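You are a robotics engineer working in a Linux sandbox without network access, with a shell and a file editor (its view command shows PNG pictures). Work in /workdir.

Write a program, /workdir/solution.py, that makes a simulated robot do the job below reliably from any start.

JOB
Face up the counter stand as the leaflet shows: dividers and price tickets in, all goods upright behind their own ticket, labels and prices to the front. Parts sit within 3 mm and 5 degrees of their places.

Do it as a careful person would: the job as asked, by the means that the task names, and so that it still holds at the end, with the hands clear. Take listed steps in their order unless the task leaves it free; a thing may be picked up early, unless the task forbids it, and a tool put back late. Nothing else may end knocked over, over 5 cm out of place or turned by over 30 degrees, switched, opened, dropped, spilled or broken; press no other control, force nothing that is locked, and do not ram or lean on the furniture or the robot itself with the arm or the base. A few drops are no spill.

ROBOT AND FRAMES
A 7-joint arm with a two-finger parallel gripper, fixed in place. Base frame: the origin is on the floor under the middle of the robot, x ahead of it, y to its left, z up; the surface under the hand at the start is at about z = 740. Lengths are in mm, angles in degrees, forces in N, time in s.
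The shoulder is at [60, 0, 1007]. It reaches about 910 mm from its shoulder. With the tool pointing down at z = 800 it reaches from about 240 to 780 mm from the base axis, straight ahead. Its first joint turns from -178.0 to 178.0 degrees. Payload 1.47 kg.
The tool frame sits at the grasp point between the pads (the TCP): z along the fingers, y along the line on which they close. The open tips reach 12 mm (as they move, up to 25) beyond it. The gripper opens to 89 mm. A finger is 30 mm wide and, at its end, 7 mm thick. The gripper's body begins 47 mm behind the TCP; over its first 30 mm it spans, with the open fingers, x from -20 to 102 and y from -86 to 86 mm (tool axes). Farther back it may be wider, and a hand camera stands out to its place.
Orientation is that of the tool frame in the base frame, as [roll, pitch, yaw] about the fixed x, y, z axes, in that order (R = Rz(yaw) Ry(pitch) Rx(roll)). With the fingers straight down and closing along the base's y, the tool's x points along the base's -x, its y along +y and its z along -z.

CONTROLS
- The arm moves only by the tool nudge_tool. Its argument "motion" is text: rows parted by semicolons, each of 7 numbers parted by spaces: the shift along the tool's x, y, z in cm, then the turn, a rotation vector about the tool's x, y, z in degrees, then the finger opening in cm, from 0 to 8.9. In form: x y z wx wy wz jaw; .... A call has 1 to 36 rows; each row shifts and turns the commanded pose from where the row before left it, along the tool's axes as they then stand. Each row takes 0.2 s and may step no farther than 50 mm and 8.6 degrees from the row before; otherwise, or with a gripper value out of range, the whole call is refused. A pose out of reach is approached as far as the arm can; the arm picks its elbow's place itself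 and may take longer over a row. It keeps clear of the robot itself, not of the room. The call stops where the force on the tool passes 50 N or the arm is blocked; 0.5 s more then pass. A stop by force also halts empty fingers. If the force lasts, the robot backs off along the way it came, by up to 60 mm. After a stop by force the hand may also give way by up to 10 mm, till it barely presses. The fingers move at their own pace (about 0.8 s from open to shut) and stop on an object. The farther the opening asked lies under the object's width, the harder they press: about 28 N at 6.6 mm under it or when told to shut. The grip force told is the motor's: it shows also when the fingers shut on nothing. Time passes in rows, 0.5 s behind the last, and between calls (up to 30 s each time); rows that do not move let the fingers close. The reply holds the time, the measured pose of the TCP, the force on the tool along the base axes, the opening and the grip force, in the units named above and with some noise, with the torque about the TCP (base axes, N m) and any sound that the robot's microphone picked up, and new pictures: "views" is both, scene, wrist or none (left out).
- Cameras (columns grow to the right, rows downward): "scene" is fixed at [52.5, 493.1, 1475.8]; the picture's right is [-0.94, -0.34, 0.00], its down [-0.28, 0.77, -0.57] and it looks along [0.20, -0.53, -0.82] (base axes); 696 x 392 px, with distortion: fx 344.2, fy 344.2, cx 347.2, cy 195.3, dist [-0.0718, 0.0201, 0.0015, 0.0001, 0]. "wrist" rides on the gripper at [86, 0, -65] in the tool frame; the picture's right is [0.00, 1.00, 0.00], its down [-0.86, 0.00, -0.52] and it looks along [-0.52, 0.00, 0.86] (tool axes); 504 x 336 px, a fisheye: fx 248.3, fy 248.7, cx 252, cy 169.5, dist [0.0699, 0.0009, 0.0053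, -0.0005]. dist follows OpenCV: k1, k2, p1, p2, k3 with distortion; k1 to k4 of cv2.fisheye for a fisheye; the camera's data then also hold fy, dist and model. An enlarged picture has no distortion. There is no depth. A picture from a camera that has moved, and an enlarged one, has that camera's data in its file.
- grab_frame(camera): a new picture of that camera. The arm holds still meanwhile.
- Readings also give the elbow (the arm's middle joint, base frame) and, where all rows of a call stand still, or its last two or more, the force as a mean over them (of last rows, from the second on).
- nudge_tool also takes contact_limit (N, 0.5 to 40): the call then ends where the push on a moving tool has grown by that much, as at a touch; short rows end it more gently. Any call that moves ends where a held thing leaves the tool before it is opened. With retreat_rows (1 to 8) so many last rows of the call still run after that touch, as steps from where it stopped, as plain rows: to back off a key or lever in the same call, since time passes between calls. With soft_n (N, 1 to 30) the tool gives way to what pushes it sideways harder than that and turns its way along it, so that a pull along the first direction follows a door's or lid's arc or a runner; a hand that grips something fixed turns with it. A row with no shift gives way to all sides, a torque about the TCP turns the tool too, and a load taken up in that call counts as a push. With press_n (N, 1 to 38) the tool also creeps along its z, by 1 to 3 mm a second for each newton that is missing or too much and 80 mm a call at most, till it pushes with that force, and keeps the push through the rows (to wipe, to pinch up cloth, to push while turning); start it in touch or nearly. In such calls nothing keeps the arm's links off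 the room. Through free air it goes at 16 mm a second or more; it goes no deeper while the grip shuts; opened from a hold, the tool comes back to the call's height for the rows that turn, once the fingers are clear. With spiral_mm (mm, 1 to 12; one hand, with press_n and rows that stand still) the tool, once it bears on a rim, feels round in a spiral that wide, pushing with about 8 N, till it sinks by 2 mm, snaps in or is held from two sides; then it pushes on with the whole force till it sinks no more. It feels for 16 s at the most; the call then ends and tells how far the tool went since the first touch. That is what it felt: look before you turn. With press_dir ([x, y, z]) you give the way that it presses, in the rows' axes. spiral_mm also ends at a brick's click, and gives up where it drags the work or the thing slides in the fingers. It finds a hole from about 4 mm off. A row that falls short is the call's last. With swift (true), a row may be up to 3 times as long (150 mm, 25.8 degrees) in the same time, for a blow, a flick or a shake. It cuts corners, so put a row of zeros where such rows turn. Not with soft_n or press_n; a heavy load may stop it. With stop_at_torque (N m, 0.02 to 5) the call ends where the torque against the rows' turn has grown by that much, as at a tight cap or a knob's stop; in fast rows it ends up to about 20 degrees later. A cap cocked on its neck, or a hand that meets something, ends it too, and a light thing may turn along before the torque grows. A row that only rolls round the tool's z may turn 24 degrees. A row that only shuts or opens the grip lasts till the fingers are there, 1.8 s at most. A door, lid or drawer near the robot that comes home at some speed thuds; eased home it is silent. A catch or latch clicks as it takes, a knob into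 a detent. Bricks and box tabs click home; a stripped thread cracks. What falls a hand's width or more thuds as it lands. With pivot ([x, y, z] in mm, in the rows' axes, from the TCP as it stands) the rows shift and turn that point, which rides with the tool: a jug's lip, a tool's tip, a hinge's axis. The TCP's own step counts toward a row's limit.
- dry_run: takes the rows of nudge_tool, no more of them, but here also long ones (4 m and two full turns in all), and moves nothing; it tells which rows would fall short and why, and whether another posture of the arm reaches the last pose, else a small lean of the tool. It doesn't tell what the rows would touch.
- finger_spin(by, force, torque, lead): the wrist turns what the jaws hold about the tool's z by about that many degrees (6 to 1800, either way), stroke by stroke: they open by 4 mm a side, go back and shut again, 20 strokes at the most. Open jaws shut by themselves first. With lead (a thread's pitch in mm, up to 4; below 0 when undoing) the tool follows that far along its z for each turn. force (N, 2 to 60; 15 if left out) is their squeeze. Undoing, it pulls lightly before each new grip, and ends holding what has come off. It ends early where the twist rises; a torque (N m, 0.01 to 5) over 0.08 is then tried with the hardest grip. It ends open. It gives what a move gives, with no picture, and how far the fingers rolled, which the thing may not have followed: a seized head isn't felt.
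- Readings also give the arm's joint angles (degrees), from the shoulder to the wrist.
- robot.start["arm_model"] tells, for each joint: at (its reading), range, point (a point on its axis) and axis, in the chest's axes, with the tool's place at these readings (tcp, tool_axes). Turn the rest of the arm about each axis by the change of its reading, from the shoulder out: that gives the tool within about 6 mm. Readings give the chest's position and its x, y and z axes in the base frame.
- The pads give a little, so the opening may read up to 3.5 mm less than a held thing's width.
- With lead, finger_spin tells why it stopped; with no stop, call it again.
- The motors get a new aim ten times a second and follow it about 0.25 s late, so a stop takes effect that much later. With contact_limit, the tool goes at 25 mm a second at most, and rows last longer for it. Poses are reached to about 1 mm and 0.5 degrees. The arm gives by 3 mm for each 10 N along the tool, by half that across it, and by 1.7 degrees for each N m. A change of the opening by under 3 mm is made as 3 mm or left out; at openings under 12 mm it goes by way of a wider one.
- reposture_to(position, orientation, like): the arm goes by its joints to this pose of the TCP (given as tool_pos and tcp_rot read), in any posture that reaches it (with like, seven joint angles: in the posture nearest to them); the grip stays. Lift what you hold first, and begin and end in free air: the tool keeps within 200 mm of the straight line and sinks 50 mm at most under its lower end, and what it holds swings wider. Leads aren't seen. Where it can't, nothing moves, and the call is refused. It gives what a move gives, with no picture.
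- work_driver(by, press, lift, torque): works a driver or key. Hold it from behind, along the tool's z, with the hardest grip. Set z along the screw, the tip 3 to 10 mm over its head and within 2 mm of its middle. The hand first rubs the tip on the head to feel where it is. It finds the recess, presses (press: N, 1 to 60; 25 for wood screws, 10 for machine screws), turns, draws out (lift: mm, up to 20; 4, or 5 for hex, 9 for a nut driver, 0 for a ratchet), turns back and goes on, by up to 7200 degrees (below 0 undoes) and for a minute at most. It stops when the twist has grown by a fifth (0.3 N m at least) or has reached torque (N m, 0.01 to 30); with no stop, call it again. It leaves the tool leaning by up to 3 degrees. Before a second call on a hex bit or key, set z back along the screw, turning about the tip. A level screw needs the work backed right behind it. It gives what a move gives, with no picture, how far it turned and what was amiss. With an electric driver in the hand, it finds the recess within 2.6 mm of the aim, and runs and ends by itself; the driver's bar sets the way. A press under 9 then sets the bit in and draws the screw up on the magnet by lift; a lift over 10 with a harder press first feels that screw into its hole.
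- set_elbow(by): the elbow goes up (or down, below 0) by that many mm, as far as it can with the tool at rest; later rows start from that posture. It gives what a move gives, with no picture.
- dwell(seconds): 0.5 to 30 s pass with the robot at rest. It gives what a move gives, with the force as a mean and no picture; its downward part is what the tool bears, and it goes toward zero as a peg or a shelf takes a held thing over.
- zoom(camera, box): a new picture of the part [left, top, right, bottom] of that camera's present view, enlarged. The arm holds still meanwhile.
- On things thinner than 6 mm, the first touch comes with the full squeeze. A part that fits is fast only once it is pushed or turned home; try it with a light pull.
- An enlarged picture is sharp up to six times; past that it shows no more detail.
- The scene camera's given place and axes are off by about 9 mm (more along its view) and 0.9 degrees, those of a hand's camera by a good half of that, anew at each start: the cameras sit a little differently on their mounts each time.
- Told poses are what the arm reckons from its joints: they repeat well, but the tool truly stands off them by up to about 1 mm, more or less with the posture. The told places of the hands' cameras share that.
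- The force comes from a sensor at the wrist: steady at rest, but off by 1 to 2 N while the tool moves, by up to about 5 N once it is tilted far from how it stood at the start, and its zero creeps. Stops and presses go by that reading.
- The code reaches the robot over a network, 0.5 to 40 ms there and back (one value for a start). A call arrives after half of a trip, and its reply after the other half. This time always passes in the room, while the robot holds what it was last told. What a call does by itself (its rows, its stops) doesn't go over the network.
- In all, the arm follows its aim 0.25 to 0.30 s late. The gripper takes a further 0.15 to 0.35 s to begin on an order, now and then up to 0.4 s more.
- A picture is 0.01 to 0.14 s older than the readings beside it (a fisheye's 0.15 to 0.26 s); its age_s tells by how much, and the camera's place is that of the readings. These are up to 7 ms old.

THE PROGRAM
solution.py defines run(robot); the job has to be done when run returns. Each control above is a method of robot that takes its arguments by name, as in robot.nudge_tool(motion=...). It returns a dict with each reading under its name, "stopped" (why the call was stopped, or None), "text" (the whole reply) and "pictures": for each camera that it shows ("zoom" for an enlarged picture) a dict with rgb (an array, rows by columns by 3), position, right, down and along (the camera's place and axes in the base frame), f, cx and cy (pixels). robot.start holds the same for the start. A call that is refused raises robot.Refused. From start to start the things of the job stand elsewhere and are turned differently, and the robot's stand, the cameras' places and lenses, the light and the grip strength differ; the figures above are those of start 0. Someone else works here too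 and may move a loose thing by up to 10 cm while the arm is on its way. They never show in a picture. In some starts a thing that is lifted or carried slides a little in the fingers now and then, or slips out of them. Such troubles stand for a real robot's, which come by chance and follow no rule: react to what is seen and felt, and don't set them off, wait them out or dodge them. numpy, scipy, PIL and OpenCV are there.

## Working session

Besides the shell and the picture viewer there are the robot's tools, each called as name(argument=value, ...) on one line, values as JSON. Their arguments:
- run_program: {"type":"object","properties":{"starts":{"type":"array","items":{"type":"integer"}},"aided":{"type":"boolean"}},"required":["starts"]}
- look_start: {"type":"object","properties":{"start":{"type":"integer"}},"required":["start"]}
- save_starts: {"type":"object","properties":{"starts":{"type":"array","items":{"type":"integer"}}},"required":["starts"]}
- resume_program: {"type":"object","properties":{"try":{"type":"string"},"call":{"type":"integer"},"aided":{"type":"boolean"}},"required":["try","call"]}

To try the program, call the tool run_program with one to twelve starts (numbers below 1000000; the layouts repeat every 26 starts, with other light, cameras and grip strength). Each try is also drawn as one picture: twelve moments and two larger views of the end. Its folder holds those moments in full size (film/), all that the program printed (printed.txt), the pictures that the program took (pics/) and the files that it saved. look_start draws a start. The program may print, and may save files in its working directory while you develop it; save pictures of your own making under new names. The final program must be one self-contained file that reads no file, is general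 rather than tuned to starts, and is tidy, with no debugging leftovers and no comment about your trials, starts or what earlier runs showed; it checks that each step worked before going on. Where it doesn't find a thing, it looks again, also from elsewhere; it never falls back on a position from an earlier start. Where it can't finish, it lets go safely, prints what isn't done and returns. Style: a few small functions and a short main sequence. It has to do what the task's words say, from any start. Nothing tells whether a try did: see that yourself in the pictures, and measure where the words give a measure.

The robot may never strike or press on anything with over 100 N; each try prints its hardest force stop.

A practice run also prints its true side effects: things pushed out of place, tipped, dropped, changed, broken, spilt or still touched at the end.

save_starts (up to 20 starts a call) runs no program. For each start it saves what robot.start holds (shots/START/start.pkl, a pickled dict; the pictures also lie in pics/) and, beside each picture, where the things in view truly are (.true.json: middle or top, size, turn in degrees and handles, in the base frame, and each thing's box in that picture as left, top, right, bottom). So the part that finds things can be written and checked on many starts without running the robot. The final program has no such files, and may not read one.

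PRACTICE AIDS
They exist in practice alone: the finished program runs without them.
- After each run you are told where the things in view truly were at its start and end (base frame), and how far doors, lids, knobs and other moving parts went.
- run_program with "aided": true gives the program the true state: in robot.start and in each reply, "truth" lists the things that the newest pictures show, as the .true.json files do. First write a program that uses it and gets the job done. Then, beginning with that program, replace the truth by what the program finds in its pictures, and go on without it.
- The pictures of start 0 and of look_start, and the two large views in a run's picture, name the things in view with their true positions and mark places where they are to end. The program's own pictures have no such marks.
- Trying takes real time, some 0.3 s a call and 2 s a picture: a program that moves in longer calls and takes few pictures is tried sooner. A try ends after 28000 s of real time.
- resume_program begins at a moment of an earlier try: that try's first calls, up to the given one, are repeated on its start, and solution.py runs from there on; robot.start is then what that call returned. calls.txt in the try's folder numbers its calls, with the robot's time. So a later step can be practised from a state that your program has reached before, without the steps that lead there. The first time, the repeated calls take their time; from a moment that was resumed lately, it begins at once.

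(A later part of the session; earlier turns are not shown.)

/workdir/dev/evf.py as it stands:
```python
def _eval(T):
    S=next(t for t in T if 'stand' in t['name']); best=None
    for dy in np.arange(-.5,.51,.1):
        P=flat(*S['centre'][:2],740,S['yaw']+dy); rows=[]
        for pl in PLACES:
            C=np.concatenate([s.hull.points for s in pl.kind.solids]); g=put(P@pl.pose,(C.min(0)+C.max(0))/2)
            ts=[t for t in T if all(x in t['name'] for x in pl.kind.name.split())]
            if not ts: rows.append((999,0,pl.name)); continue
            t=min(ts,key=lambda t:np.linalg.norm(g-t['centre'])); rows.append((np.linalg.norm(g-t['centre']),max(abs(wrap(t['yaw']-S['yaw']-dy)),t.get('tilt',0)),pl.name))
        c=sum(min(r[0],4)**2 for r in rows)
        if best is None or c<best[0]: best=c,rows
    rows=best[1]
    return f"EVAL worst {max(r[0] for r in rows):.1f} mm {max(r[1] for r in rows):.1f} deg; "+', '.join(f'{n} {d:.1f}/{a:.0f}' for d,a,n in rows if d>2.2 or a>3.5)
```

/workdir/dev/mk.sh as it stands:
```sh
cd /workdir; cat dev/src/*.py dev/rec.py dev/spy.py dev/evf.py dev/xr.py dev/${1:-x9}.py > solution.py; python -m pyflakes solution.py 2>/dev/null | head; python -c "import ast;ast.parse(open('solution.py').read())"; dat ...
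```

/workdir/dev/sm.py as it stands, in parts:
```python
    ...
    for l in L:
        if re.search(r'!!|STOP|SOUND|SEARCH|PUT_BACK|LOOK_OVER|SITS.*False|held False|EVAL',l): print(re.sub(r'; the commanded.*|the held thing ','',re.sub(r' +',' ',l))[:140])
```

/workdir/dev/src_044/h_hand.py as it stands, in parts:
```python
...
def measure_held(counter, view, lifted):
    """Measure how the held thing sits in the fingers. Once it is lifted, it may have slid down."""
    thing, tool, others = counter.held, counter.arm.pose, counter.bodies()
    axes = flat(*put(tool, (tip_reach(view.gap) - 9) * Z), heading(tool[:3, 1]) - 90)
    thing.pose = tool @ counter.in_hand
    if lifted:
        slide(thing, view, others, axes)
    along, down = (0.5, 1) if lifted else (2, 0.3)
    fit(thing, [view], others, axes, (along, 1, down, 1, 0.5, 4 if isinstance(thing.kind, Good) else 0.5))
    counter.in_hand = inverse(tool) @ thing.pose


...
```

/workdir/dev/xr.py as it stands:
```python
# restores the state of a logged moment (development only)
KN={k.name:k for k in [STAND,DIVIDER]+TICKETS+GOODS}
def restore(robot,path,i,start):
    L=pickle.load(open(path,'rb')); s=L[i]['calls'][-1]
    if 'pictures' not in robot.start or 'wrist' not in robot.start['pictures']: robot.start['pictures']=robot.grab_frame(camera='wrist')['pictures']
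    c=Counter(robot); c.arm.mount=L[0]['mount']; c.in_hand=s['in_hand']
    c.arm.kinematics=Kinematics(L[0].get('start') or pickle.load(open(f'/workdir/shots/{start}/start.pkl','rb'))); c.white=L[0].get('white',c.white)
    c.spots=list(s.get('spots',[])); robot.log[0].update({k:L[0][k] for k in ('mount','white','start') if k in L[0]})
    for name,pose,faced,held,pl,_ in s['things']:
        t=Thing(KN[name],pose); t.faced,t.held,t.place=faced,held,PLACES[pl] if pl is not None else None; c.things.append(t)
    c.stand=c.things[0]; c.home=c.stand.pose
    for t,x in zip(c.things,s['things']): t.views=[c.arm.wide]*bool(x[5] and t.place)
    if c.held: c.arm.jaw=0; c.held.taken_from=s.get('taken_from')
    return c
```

run_program(starts=[20,73,202,208,216,4,13,52], aided=true)

```text
start 20: the program ran to its end; ended at 10 s after 7 calls; force stops 0; side effects: none; picture: runs/047_start20/film.png
truly, at the start (base frame, mm): counter stand middle [523.0, 40.0, 802.0], turned -103.0 degrees; lane divider middle [297.0, 129.0, 787.0], turned 1.0 degrees; lane divider middle [333.0, 129.0, 787.0], turned 1.0 degrees; lane divider middle [369.0, 130.0, 787.0], turned 1.0 degrees; soy sauce price ticket middle [365.0, -62.0, 764.0], turned -89.0 degrees; small soy sauce bottle middle [370.0, 350.0, 767.0], turned 0.0 degrees; small soy sauce bottle middle [470.0, -275.0, 819.0], turned 80.0 degrees; vinegar price ticket middle [304.0, 11.0, 764.0], turned -89.0 degrees; small vinegar bottle middle [470.0, 355.0, 819.0], turned -165.0 degrees; small vinegar bottle middle [370.0, -270.0, 767.0], turned 180.0 degrees; sugar price ticket middle [305.0, -63.0, 764.0], turned -89.0 degrees; small sugar jar middle [470.0, 271.0, 795.0], turned -30.0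 degrees; small sugar jar middle [470.0, -191.0, 795.0], turned 130.0 degrees; salt price ticket middle [364.0, 12.0, 764.0], turned -89.0 degrees; small salt jar middle [470.0, 439.0, 795.0], turned 40.0 degrees; small salt jar middle [470.0, -359.0, 795.0], turned -145.0 degrees
truly, at the end (base frame, mm): counter stand middle [523.0, 40.0, 802.0], turned -103.0 degrees; lane divider middle [297.0, 129.0, 787.0], turned 1.0 degrees; lane divider middle [333.0, 129.0, 787.0], turned 1.0 degrees; lane divider middle [369.0, 130.0, 787.0], turned 1.0 degrees; soy sauce price ticket middle [365.0, -62.0, 764.0], turned -89.0 degrees; small soy sauce bottle middle [370.0, 350.0, 767.0], turned 0.0 degrees; small soy sauce bottle middle [470.0, -275.0, 819.0], turned 80.0 degrees; vinegar price ticket middle [304.0, 11.0, 764.0], turned -89.0 degrees; small vinegar bottle middle [470.0, 355.0, 819.0], turned -165.0 degrees; small vinegar bottle middle [370.0, -270.0, 767.0], turned 180.0 degrees; sugar price ticket middle [305.0, -63.0, 764.0], turned -89.0 degrees; small sugar jar middle [470.0, 271.0, 795.0], turned -30.0 degrees; small sugar jar middle [470.0, -191.0, 795.0], turned 130.0 degrees; salt price ticket middle [364.0, 12.0, 764.0], turned -89.0 degrees; small salt jar middle [470.0, 439.0, 795.0], turned 40.0 degrees; small salt jar middle [470.0, -359.0, 795.0], turned -145.0 degrees
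[-15. -65.   0. 167.   0.  31.   0.] 7

start 73: the program ran to its end; ended at 13 s after 8 calls; force stops 0; side effects: none; picture: runs/047_start73/film.png
truly, at the start (base frame, mm): counter stand middle [497.0, 541.0, 802.0], turned -44.0 degrees; lane divider middle [271.0, 435.0, 787.0], turned 48.0 degrees; lane divider middle [295.0, 461.0, 787.0], turned 48.0 degrees; lane divider middle [319.0, 488.0, 787.0], turned 48.0 degrees; soy sauce price ticket middle [457.0, 355.0, 764.0], turned -42.0 degrees; small soy sauce bottle middle [156.0, 651.0, 767.0], turned 45.0 degrees; small soy sauce bottle middle [668.0, 279.0, 819.0], turned 125.0 degrees; vinegar price ticket middle [362.0, 360.0, 764.0], turned -42.0 degrees; small vinegar bottle middle [223.0, 725.0, 819.0], turned -120.0 degrees; small vinegar bottle middle [594.0, 212.0, 767.0], turned -135.0 degrees; sugar price ticket middle [417.0, 310.0, 764.0], turned -42.0 degrees; small sugar jar middle [282.0, 665.0, 795.0], turned 15.0 degrees; small sugar jar middle [609.0, 339.0, 795.0], turned 175.0 degrees; salt price ticket middle [402.0, 405.0, 764.0], turned -42.0 degrees; small salt jar middle [163.0, 784.0, 795.0], turned 85.0 degrees; small salt jar middle [724.0, 239.0, 795.0], turned -52.0 degrees
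truly, at the end (base frame, mm): counter stand middle [497.0, 541.0, 802.0], turned -44.0 degrees; lane divider middle [271.0, 435.0, 787.0], turned 48.0 degrees; lane divider middle [295.0, 461.0, 787.0], turned 48.0 degrees; lane divider middle [319.0, 488.0, 787.0], turned 48.0 degrees; soy sauce price ticket middle [457.0, 355.0, 764.0], turned -42.0 degrees; small soy sauce bottle middle [156.0, 651.0, 767.0], turned 45.0 degrees; small soy sauce bottle middle [668.0, 279.0, 819.0], turned 125.0 degrees; vinegar price ticket middle [362.0, 360.0, 764.0], turned -42.0 degrees; small vinegar bottle middle [223.0, 725.0, 819.0], turned -120.0 degrees; small vinegar bottle middle [594.0, 212.0, 767.0], turned -135.0 degrees; sugar price ticket middle [417.0, 310.0, 764.0], turned -42.0 degrees; small sugar jar middle [282.0, 665.0, 795.0], turned 15.0 degrees; small sugar jar middle [609.0, 339.0, 795.0], turned 175.0 degrees; salt price ticket middle [402.0, 405.0, 764.0], turned -42.0 degrees; small salt jar middle [163.0, 784.0, 795.0], turned 85.0 degrees; small salt jar middle [724.0, 239.0, 795.0], turned -52.0 degrees
[-15. -65.  -0. 167.  -0.  31.  -0.] 8

start 202: the program ran to its end; ended at 9 s after 7 calls; force stops 0; side effects: none; picture: runs/047_start202/film.png
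truly, at the start (base frame, mm): counter stand middle [523.0, 41.0, 802.0], turned -103.0 degrees; lane divider middle [297.0, 129.0, 787.0], turned 1.0 degrees; lane divider middle [333.0, 129.0, 787.0], turned 1.0 degrees; lane divider middle [369.0, 130.0, 787.0], turned 1.0 degrees; soy sauce price ticket middle [365.0, -62.0, 764.0], turned -89.0 degrees; small soy sauce bottle middle [370.0, 350.0, 767.0], turned 0.0 degrees; small soy sauce bottle middle [470.0, -275.0, 819.0], turned 80.0 degrees; vinegar price ticket middle [304.0, 11.0, 764.0], turned -89.0 degrees; small vinegar bottle middle [470.0, 355.0, 819.0], turned -165.0 degrees; small vinegar bottle middle [370.0, -270.0, 767.0], turned -180.0 degrees; sugar price ticket middle [305.0, -63.0, 764.0], turned -89.0 degrees; small sugar jar middle [470.0, 271.0, 795.0], turned -30.0 degrees; small sugar jar middle [470.0, -191.0, 795.0], turned 130.0 degrees; salt price ticket middle [364.0, 12.0, 764.0], turned -89.0 degrees; small salt jar middle [470.0, 439.0, 795.0], turned 40.0 degrees; small salt jar middle [470.0, -359.0, 795.0], turned -145.0 degrees
truly, at the end (base frame, mm): counter stand middle [523.0, 41.0, 802.0], turned -103.0 degrees; lane divider middle [297.0, 129.0, 787.0], turned 1.0 degrees; lane divider middle [333.0, 129.0, 787.0], turned 1.0 degrees; lane divider middle [369.0, 130.0, 787.0], turned 1.0 degrees; soy sauce price ticket middle [365.0, -62.0, 764.0], turned -89.0 degrees; small soy sauce bottle middle [370.0, 350.0, 767.0], turned 0.0 degrees; small soy sauce bottle middle [470.0, -275.0, 819.0], turned 80.0 degrees; vinegar price ticket middle [304.0, 11.0, 764.0], turned -89.0 degrees; small vinegar bottle middle [470.0, 355.0, 819.0], turned -165.0 degrees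; small vinegar bottle middle [370.0, -270.0, 767.0], turned -180.0 degrees; sugar price ticket middle [305.0, -63.0, 764.0], turned -89.0 degrees; small sugar jar middle [470.0, 271.0, 795.0], turned -30.0 degrees; small sugar jar middle [470.0, -191.0, 795.0], turned 130.0 degrees; salt price ticket middle [364.0, 12.0, 764.0], turned -89.0 degrees; small salt jar middle [470.0, 439.0, 795.0], turned 40.0 degrees; small salt jar middle [470.0, -359.0, 795.0], turned -145.0 degrees
[-15. -65.   0. 167.  -0.  31.   1.] 7

start 208: the program ran to its end; ended at 12 s after 8 calls; force stops 0; side effects: none; picture: runs/047_start208/film.png
truly, at the start (base frame, mm): counter stand middle [510.0, 126.0, 802.0], turned -88.0 degrees; lane divider middle [291.0, 218.0, 787.0], turned 4.0 degrees; lane divider middle [327.0, 221.0, 787.0], turned 4.0 degrees; lane divider middle [363.0, 224.0, 787.0], turned 4.0 degrees; soy sauce price ticket middle [372.0, 32.0, 764.0], turned -86.0 degrees; small soy sauce bottle middle [370.0, 450.0, 767.0], turned 0.0 degrees; small soy sauce bottle middle [470.0, -175.0, 819.0], turned 80.0 degrees; vinegar price ticket middle [306.0, 101.0, 764.0], turned -86.0 degrees; small vinegar bottle middle [470.0, 455.0, 819.0], turned -165.0 degrees; small vinegar bottle middle [370.0, -170.0, 767.0], turned -180.0 degrees; sugar price ticket middle [312.0, 27.0, 764.0], turned -86.0 degrees; small sugar jar middle [470.0, 371.0, 795.0], turned -30.0 degrees; small sugar jar middle [470.0, -91.0, 795.0], turned 130.0 degrees; salt price ticket middle [366.0, 106.0, 764.0], turned -86.0 degrees; small salt jar middle [470.0, 539.0, 795.0], turned 40.0 degrees; small salt jar middle [496.0, -262.0, 795.0], turned -86.0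 degrees
truly, at the end (base frame, mm): counter stand middle [510.0, 126.0, 802.0], turned -88.0 degrees; lane divider middle [291.0, 218.0, 787.0], turned 4.0 degrees; lane divider middle [327.0, 221.0, 787.0], turned 4.0 degrees; lane divider middle [363.0, 224.0, 787.0], turned 4.0 degrees; soy sauce price ticket middle [372.0, 32.0, 764.0], turned -86.0 degrees; small soy sauce bottle middle [370.0, 450.0, 767.0], turned 0.0 degrees; small soy sauce bottle middle [470.0, -175.0, 819.0], turned 80.0 degrees; vinegar price ticket middle [306.0, 101.0, 764.0], turned -86.0 degrees; small vinegar bottle middle [470.0, 455.0, 819.0], turned -165.0 degrees; small vinegar bottle middle [370.0, -170.0, 767.0], turned -180.0 degrees; sugar price ticket middle [312.0, 27.0, 764.0], turned -86.0 degrees; small sugar jar middle [470.0, 371.0, 795.0], turned -30.0 degrees; small sugar jar middle [470.0, -91.0, 795.0], turned 130.0 degrees; salt price ticket middle [366.0, 106.0, 764.0], turned -86.0 degrees; small salt jar middle [470.0, 539.0, 795.0], turned 40.0 degrees; small salt jar middle [496.0, -262.0, 795.0], turned -86.0 degrees
[-15. -65.   0. 167.  -0.  31.   0.] 8

start 216: the program ran to its end; ended at 10 s after 7 calls; force stops 0; side effects: none; picture: runs/047_start216/film.png
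truly, at the start (base frame, mm): counter stand middle [516.0, 193.0, 802.0], turned -85.0 degrees; lane divider middle [299.0, 267.0, 787.0], turned -2.0 degrees; lane divider middle [335.0, 265.0, 787.0], turned -2.0 degrees; lane divider middle [371.0, 264.0, 787.0], turned -2.0 degrees; soy sauce price ticket middle [359.0, 73.0, 764.0], turned -92.0 degrees; small soy sauce bottle middle [370.0, 500.0, 767.0], turned 0.0 degrees; small soy sauce bottle middle [473.0, -143.0, 819.0], turned 68.0 degrees; vinegar price ticket middle [301.0, 148.0, 764.0], turned -92.0 degrees; small vinegar bottle middle [470.0, 505.0, 819.0], turned -165.0 degrees; small vinegar bottle middle [370.0, -120.0, 767.0], turned -180.0 degrees; sugar price ticket middle [299.0, 74.0, 764.0], turned -92.0 degrees; small sugar jar middle [470.0, 421.0, 795.0], turned -30.0 degrees; small sugar jar middle [470.0, -41.0, 795.0], turned 130.0 degrees; salt price ticket middle [361.0, 147.0, 764.0], turned -92.0 degrees; small salt jar middle [470.0, 589.0, 795.0], turned 40.0 degrees; small salt jar middle [461.0, -282.0, 791.0], turned -147.0 degrees
truly, at the end (base frame, mm): counter stand middle [516.0, 193.0, 802.0], turned -85.0 degrees; lane divider middle [299.0, 267.0, 787.0], turned -2.0 degrees; lane divider middle [335.0, 265.0, 787.0], turned -2.0 degrees; lane divider middle [371.0, 264.0, 787.0], turned -2.0 degrees; soy sauce price ticket middle [359.0, 73.0, 764.0], turned -92.0 degrees; small soy sauce bottle middle [370.0, 500.0, 767.0], turned 0.0 degrees; small soy sauce bottle middle [473.0, -143.0, 819.0], turned 68.0 degrees; vinegar price ticket middle [301.0, 148.0, 764.0], turned -92.0 degrees; small vinegar bottle middle [470.0, 505.0, 819.0], turned -165.0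 degrees; small vinegar bottle middle [370.0, -120.0, 767.0], turned -180.0 degrees; sugar price ticket middle [299.0, 74.0, 764.0], turned -92.0 degrees; small sugar jar middle [470.0, 421.0, 795.0], turned -30.0 degrees; small sugar jar middle [470.0, -41.0, 795.0], turned 130.0 degrees; salt price ticket middle [361.0, 147.0, 764.0], turned -92.0 degrees; small salt jar middle [470.0, 589.0, 795.0], turned 40.0 degrees; small salt jar middle [461.0, -282.0, 791.0], turned -147.0 degrees
[-15. -65.   0. 167.   0.  31.   0.] 7

start 4: the program ran to its end; ended at 7 s after 5 calls; force stops 0; side effects: none; picture: runs/047_start4/film.png
truly, at the start (base frame, mm): counter stand middle [531.0, 214.0, 802.0], turned -91.0 degrees; lane divider middle [288.0, 320.0, 787.0], turned 1.0 degrees; lane divider middle [324.0, 321.0, 787.0], turned 1.0 degrees; lane divider middle [360.0, 322.0, 787.0], turned 1.0 degrees; soy sauce price ticket middle [358.0, 130.0, 764.0], turned -89.0 degrees; small soy sauce bottle middle [370.0, 550.0, 767.0], turned 0.0 degrees; small soy sauce bottle middle [470.0, -75.0, 819.0], turned 80.0 degrees; vinegar price ticket middle [297.0, 202.0, 764.0], turned -89.0 degrees; small vinegar bottle middle [470.0, 555.0, 819.0], turned -165.0 degrees; small vinegar bottle middle [370.0, -70.0, 767.0], turned -180.0 degrees; sugar price ticket middle [299.0, 128.0, 764.0], turned -89.0 degrees; small sugar jar middle [470.0, 471.0, 795.0], turned -30.0 degrees; small sugar jar middle [470.0, 9.0, 795.0], turned 130.0 degrees; salt price ticket middle [357.0, 204.0, 764.0], turned -89.0 degrees; small salt jar middle [470.0, 639.0, 795.0], turned 40.0 degrees; small salt jar middle [469.0, -177.0, 795.0], turned -166.0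 degrees
truly, at the end (base frame, mm): counter stand middle [531.0, 214.0, 802.0], turned -91.0 degrees; lane divider middle [288.0, 320.0, 787.0], turned 1.0 degrees; lane divider middle [324.0, 321.0, 787.0], turned 1.0 degrees; lane divider middle [360.0, 322.0, 787.0], turned 1.0 degrees; soy sauce price ticket middle [358.0, 130.0, 764.0], turned -89.0 degrees; small soy sauce bottle middle [370.0, 550.0, 767.0], turned 0.0 degrees; small soy sauce bottle middle [470.0, -75.0, 819.0], turned 80.0 degrees; vinegar price ticket middle [297.0, 202.0, 764.0], turned -89.0 degrees; small vinegar bottle middle [470.0, 555.0, 819.0], turned -165.0 degrees; small vinegar bottle middle [370.0, -70.0, 767.0], turned -180.0 degrees; sugar price ticket middle [299.0, 128.0, 764.0], turned -89.0 degrees; small sugar jar middle [470.0, 471.0, 795.0], turned -30.0 degrees; small sugar jar middle [470.0, 9.0, 795.0], turned 130.0 degrees; salt price ticket middle [357.0, 204.0, 764.0], turned -89.0 degrees; small salt jar middle [470.0, 639.0, 795.0], turned 40.0 degrees; small salt jar middle [469.0, -177.0, 795.0], turned -166.0 degrees
[-15. -65.  -0. 167.  -0.  31.   0.] 5

start 13: the program ran to its end; ended at 6 s after 5 calls; force stops 0; side effects: none; picture: runs/047_start13/film.png
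truly, at the start (base frame, mm): counter stand middle [333.0, 480.0, 802.0], turned -44.0 degrees; lane divider middle [122.0, 362.0, 787.0], turned 47.0 degrees; lane divider middle [146.0, 389.0, 787.0], turned 47.0 degrees; lane divider middle [171.0, 415.0, 787.0], turned 47.0 degrees; soy sauce price ticket middle [307.0, 279.0, 764.0], turned -43.0 degrees; small soy sauce bottle middle [14.0, 580.0, 767.0], turned 45.0 degrees; small soy sauce bottle middle [527.0, 209.0, 819.0], turned 125.0 degrees; vinegar price ticket middle [212.0, 286.0, 764.0], turned -43.0 degrees; small vinegar bottle middle [81.0, 654.0, 819.0], turned -120.0 degrees; small vinegar bottle middle [453.0, 141.0, 767.0], turned -135.0 degrees; sugar price ticket middle [266.0, 236.0, 764.0], turned -43.0 degrees; small sugar jar middle [141.0, 595.0, 795.0], turned 15.0 degrees; small sugar jar middle [467.0, 268.0, 795.0], turned 175.0 degrees; salt price ticket middle [253.0, 330.0, 764.0], turned -43.0 degrees; small salt jar middle [22.0, 713.0, 795.0], turned 85.0 degrees; small salt jar middle [607.0, 146.0, 795.0], turned -81.0 degrees
truly, at the end (base frame, mm): counter stand middle [333.0, 480.0, 802.0], turned -44.0 degrees; lane divider middle [122.0, 362.0, 787.0], turned 47.0 degrees; lane divider middle [146.0, 389.0, 787.0], turned 47.0 degrees; lane divider middle [171.0, 415.0, 787.0], turned 47.0 degrees; soy sauce price ticket middle [307.0, 279.0, 764.0], turned -43.0 degrees; small soy sauce bottle middle [14.0, 580.0, 767.0], turned 45.0 degrees; small soy sauce bottle middle [527.0, 209.0, 819.0], turned 125.0 degrees; vinegar price ticket middle [212.0, 286.0, 764.0], turned -43.0 degrees; small vinegar bottle middle [81.0, 654.0, 819.0], turned -120.0 degrees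; small vinegar bottle middle [453.0, 141.0, 767.0], turned -135.0 degrees; sugar price ticket middle [266.0, 236.0, 764.0], turned -43.0 degrees; small sugar jar middle [141.0, 595.0, 795.0], turned 15.0 degrees; small sugar jar middle [467.0, 268.0, 795.0], turned 175.0 degrees; salt price ticket middle [253.0, 330.0, 764.0], turned -43.0 degrees; small salt jar middle [22.0, 713.0, 795.0], turned 85.0 degrees; small salt jar middle [607.0, 146.0, 795.0], turned -81.0 degrees
[-15. -65.   0. 167.  -0.  31.   0.] 5

start 52: the program ran to its end; ended at 7 s after 5 calls; force stops 0; side effects: none; picture: runs/047_start52/film.png
truly, at the start (base frame, mm): counter stand middle [510.0, 126.0, 802.0], turned -88.0 degrees; lane divider middle [291.0, 218.0, 787.0], turned 4.0 degrees; lane divider middle [327.0, 221.0, 787.0], turned 4.0 degrees; lane divider middle [363.0, 224.0, 787.0], turned 4.0 degrees; soy sauce price ticket middle [372.0, 32.0, 764.0], turned -86.0 degrees; small soy sauce bottle middle [370.0, 450.0, 767.0], turned 0.0 degrees; small soy sauce bottle middle [470.0, -175.0, 819.0], turned 80.0 degrees; vinegar price ticket middle [306.0, 101.0, 764.0], turned -86.0 degrees; small vinegar bottle middle [470.0, 455.0, 819.0], turned -165.0 degrees; small vinegar bottle middle [370.0, -170.0, 767.0], turned 180.0 degrees; sugar price ticket middle [312.0, 27.0, 764.0], turned -86.0 degrees; small sugar jar middle [470.0, 371.0, 795.0], turned -30.0 degrees; small sugar jar middle [470.0, -91.0, 795.0], turned 130.0 degrees; salt price ticket middle [366.0, 106.0, 764.0], turned -86.0 degrees; small salt jar middle [470.0, 539.0, 795.0], turned 40.0 degrees; small salt jar middle [496.0, -262.0, 795.0], turned -86.0 degrees
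truly, at the end (base frame, mm): counter stand middle [510.0, 126.0, 802.0], turned -88.0 degrees; lane divider middle [291.0, 218.0, 787.0], turned 4.0 degrees; lane divider middle [327.0, 221.0, 787.0], turned 4.0 degrees; lane divider middle [363.0, 224.0, 787.0], turned 4.0 degrees; soy sauce price ticket middle [372.0, 32.0, 764.0], turned -86.0 degrees; small soy sauce bottle middle [370.0, 450.0, 767.0], turned 0.0 degrees; small soy sauce bottle middle [470.0, -175.0, 819.0], turned 80.0 degrees; vinegar price ticket middle [306.0, 101.0, 764.0], turned -86.0 degrees; small vinegar bottle middle [470.0, 455.0, 819.0], turned -165.0 degrees; small vinegar bottle middle [370.0, -170.0, 767.0], turned 180.0 degrees; sugar price ticket middle [312.0, 27.0, 764.0], turned -86.0 degrees; small sugar jar middle [470.0, 371.0, 795.0], turned -30.0 degrees; small sugar jar middle [470.0, -91.0, 795.0], turned 130.0 degrees; salt price ticket middle [366.0, 106.0, 764.0], turned -86.0 degrees; small salt jar middle [470.0, 539.0, 795.0], turned 40.0 degrees; small salt jar middle [496.0, -262.0, 795.0], turned -86.0 degrees
[-15. -65.  -0. 167.  -0.  31.   0.] 5
```

```bash
cd /workdir/runs; for d in 0[2-4]*; do [ -f $d/log.txt ] || continue; grep -q "LOOK_OVER" $d/log.txt || continue; echo "$d: $(grep -E 'left the tool|slipped out|!! (leave|take).*not where|slid too far|SOUND' $d/log.txt | sed -E 's/ +/ /g; s/; the commanded.*//; s/the held thing //; s/nudge_tool stopped in row//; s/#[0-9]+ //' | cut -c1-70 | tr '\n' '|')"; done | cut -c1-420
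```

```text
029_start27:  84 p16 STOP  8: left the tool| 86 p16 !! take the divider slipped out 0.86|
029_start30:  161 p25 STOP reposture_to left the tool| 161 p25 !! leave a move was stopped: left the tool|
030_start30: 
030_start31: 
030_start32: 
030_start33: 
032_start52:  370 p56 STOP  8: left the tool| 371 p56 !! take the sugar ticket slipped out 0.81| 898 p130 STOP  5: left the tool| 899 p130 !! take the sugar jar slipped out 1.00|
032_start53:  526 p75 STOP reposture_to left the tool| 526 p75 !! leave a move was stopped: left the tool| 731 p104 !! leave the stand is not where it was 0.37|
032_start55: 
032_start60: 
032_start61:  523 p78 !! take the divider slid too far in the fingers | 888 p135 STOP  6: left the tool| 890 p135 !! take the sugar ticket slipped out 0.91| 1186 p179 STOP reposture_to left the tool| 1186 p179 SOUND heard: thud| 1186 p179 !! leave a move was stopped: left the tool| 2818 p393 STOP reposture_to left the tool| 2818 p393 SOUND heard: thud| 2818 p393 !! leave a move was stopped: left the tool| 2926 p405 S
032_start62:  562 p78 STOP reposture_to left the tool| 562 p78 SOUND heard: thud| 562 p78 !! leave a move was stopped: left the tool|
036_start69:  989 p126 !! leave the stand is not where it was 0.37|
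036_start86:  186 p26 !! take the divider slid too far in the fingers |
036_start87: 
039_start2:  1343 p170 !! take the sugar jar slid too far in the fingers |
039_start73:  1260 p183 STOP  3: left the tool| 1262 p183 !! take the vinegar bottle slipped out 0.73|
039_start78:  491 p67 STOP  14: left the tool| 491 p67 !! leave a move was stopped: stopped in row 14: left the tool|
039_start98:  780 p108 STOP  8: left the tool| 782 p108 !! take the sugar jar slipped out 0.86|
042_start110:  508 p70 !! take the soy sauce ticket slid too far in the fingers |
042_start113: 
042_start2:  504 p74 !! leave the stand is not where it was 0.37| 536 p77 !! leave the stand is not where it was 0.32| 563 p79 !! leave the stand is not where it was 0.37| 595 p82 !! leave the stand is not where it was 0.30| 923 p126 !! leave the stand is not where it was 0.39| 931 p127 STOP reposture_to left the tool| 931 p127 SOUND heard: thud| 931 p127 !! put_back a move was stopped: left the tool| 931 p127 !! sea
042_start73:  555 p76 !! take the sugar jar slid too far in the fingers |
043_start1: 
043_start12:  130 p18 !! leave the stand is not where it was 0.12| 790 p104 STOP  3: left the tool| 792 p104 !! take the vinegar bottle slipped out 0.88|
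043_start4: 
043_start7: 
045_start2: 
045_start23: 
045_start9:  1063 p147 !! take the sugar jar slid too far in the fingers | 1092 p150 STOP  3: left the tool| 1094 p150 !! take the sugar jar slipped out 0.87|
```

```bash
cd /workdir/runs; for d in 029_start30 032_start53 032_start62 039_start78 032_start61 042_start2; do echo "== $d $(grep EVAL $d/log.txt | cut -c15-130)"; grep -m1 -B5 -A7 -E 'STOP (reposture_to left|nudge_tool stopped in row 14)' $d/log.txt | sed -E 's/ +/ /g; s/; the commanded.*//; s/the held thing //' | grep -v lower | cut -c1-150; done
```

```text
== 029_start30 
== 032_start53 279  EVAL worst 1.8 mm 2.5 deg; 
== 032_start62 162  EVAL worst 2.2 mm 3.3 deg; front sugar jar 2.2/1
== 039_start78 164  EVAL worst 1.6 mm 1.8 deg; 
 471 #297 p64 PLAN salt ticket direct lean 0 side -90 tipz 21
 478 #302 p65 measure salt ticket True 0.87 0.89 faced err [-0.2 -0.8 0.2] yaw 1.1 tilt 0.0/0
 484 #306 p66 held 0.71 gap 2.6 slid [-0.5 0.1 0.3 0.2 0.1 -0.1] err [-0.3 -0.3 0.2] yaw 0.2 tilt 0.2/0
 488 #309 p67 held 0.86 gap 2.6 slid [-0.7 0.5 0.7 0. 0.3 0.1] err [-0.1 0.1 -0.5] yaw 0.0 tilt 0.3/0
 491 #310 p67 STOP nudge_tool stopped in row 14: left the tool
 491 #310 p67 !! leave a move was stopped: stopped in row 14: left the tool
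 523 #330 p71 measure salt ticket True 0.65 1.00 1.00 err [ 4.4 0.7 -3.5] yaw -176.5 tilt 6.2/12
 529 #334 p72 measure salt ticket True 0.68 0.81 0.94 err [ 2.3 -1.4 -0.2] yaw -178.7 tilt 6.9/12
 536 #339 p73 measure salt ticket True 0.78 0.77 0.67 0.82 0.87 0.87 err [ 2. -1.3 -0.5] yaw -179.6 tilt 6.9/12
 542 #343 p74 measure salt ticket True 0.51 0.97 1.00 0.74 0.67 0.69 err [ 0.2 -0.8 -0.1] yaw -179.0 tilt 12.1/12
 542 #343 p74 measure salt ticket True 0.94 0.94 0.94 0.76 0.72 0.73 faced err [ 0.2 -0.8 -0.2] yaw 0.9 tilt 12.1/12
 542 #343 p74 SEARCHED salt ticket [(array([363., 107., 764.]), np.True_)]
== 032_start61 604  EVAL worst 82.5 mm 11.0 deg; divider 1 68.0/0, divider 3 15.4/6, soy sauce ticket 2.6/11, vinegar ticket 3.0/11
== 042_start2 347  EVAL worst 82.7 mm 5.0 deg; divider 3 9.2/5, front salt jar 82.7/1
```

```bash
cd /workdir/runs; for d in 029_start30 032_start53 032_start62 032_start61 042_start2; do echo "== $d"; grep -m1 -B3 -A9 -E 'STOP +reposture_to +left' $d/log.txt | sed -E 's/ +/ /g; s/; the commanded.*//; s/the held thing //' | grep -v lower | cut -c1-130 | grep -E 'PLAN|STOP|held|SEARCH|!!|measure' | awk 'NR<=4 || /SEARCH|PLAN|!!/'; done; grep -m1 -E 'STOP.*left' 032_start53/log.txt
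```

```text
== 029_start30
== 032_start53
== 032_start62
== 032_start61
== 042_start2
   526 #351  p75   STOP reposture_to the held thing left the tool; the commanded pose is now the measured one
```

```bash
cd /workdir/runs; for d in 029_start30 032_start53 032_start62 032_start61 042_start2; do echo "== $d"; grep -m1 -B3 -A9 -E 'STOP reposture_to the held' $d/log.txt | sed -E 's/ +/ /g; s/; the commanded.*//; s/the held thing //' | grep -v lower | cut -c1-130 | grep -E 'PLAN|STOP|held|SEARCH|!!|measure' | awk 'NR<=3 || /SEARCH|PLAN|!!/'; done
```

```text
== 029_start30
 148 #105 p24 held True 0.70 gap 4.0 slid [-0.1 0.5 0.4 0.2 0. 0.4] err [-0.5 -0.8 0.4] yaw -0.1 tilt 0.0/0
 151 #108 p25 held True 0.66 gap 4.0 slid [-0.1 0.6 -1.3 0.7 0.1 0.2] err [-0.5 -1.6 18.6] yaw 0.1 tilt 0.5/0
 161 #113 p25 STOP reposture_to left the tool
 161 #113 p25 !! leave a move was stopped: left the tool
 200 #136 p30 !! inspect the divider is not where it was 0.24
 213 #145 p32 !! inspect the divider is not where it was 0.13
== 032_start53
 522 #347 p74 held 0.73 gap 50.8 slid [-0.2 -0.1 0.1 -0.1 0.2 0. ] err [ 0.5 0.8 -0.3] yaw -0.7 tilt 0.1/0
 525 #350 p75 held 0.74 gap 50.8 slid [-0.2 0. 0. -0.2 0.1 0. ] err [-0.2 0.7 -0.2] yaw -0.7 tilt 0.3/0
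 526 #351 p75 STOP reposture_to left the tool
 526 #351 p75 !! leave a move was stopped: left the tool
 536 #359 p76 PLAN back sugar jar direct lean 0 side 90 tipz 72
== 032_start62
 557 #366 p77 held 0.86 gap 50.4 slid [ 0.2 -0.5 0.2 -0.2 -0.2 0.1] err [-0.6 -0. -0.4] yaw 0.1 tilt 0.1/0
 560 #369 p78 held 0.82 gap 50.4 slid [ 0.2 -0.4 0.1 -0.3 -0.2 0.2] err [-0.5 0.1 -0.5] yaw 0.0 tilt 0.1/0
 562 #370 p78 STOP reposture_to left the tool
 562 #370 p78 !! leave a move was stopped: left the tool
 599 #390 p82 SEARCHED sugar jar [(array([212., 595., 794.]), np.True_), (array([517., 268., 794.]), np.True_)]
 601 #392 p83 PLAN back sugar jar direct lean 0 side 90 tipz 72
== 032_start61
 1181 #839 p178 held 0.75 gap 50.1 slid [-0.1 -0.2 0.2 -0.3 -0.1 -0.1] err [-0.7 -1.1 -0.6] yaw 0.9 tilt 0.1/0
 1184 #842 p179 held 0.72 gap 50.1 slid [ 0.3 -0.4 -0.2 -0.6 0.2 0.7] err [-0.1 -0. -0.4] yaw 0.0 tilt 0.5/0
 1186 #843 p179 STOP reposture_to left the tool
 1186 #843 p179 !! leave a move was stopped: left the tool
 1200 #853 p181 PLAN back vinegar bottle direct lean 22 side -30 tipz 120
== 042_start2
 923 #586 p126 !! measure_stand the stand is not where it was 0.39
 923 #586 p126 !! leave the stand is not where it was 0.39
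 926 #588 p127 held 0.94 gap 50.5 slid [ 6. -0.3 9.4 -0.2 -0.9 -0.4] err [-0.1 -1.5 -1.8] yaw 0.7 tilt 0.4/1
 931 #590 p127 !! put_back a move was stopped: left the tool
 931 #590 p127 !! search_stand a move was stopped: left the tool
 967 #611 p131 SEARCHED salt jar [(array([731., 213., 793.]), np.True_), (array([105., 751., 772.]), np.False_)]
```

```bash
cd /workdir/dev; sh mk.sh xu
```

```text
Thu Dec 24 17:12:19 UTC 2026
```

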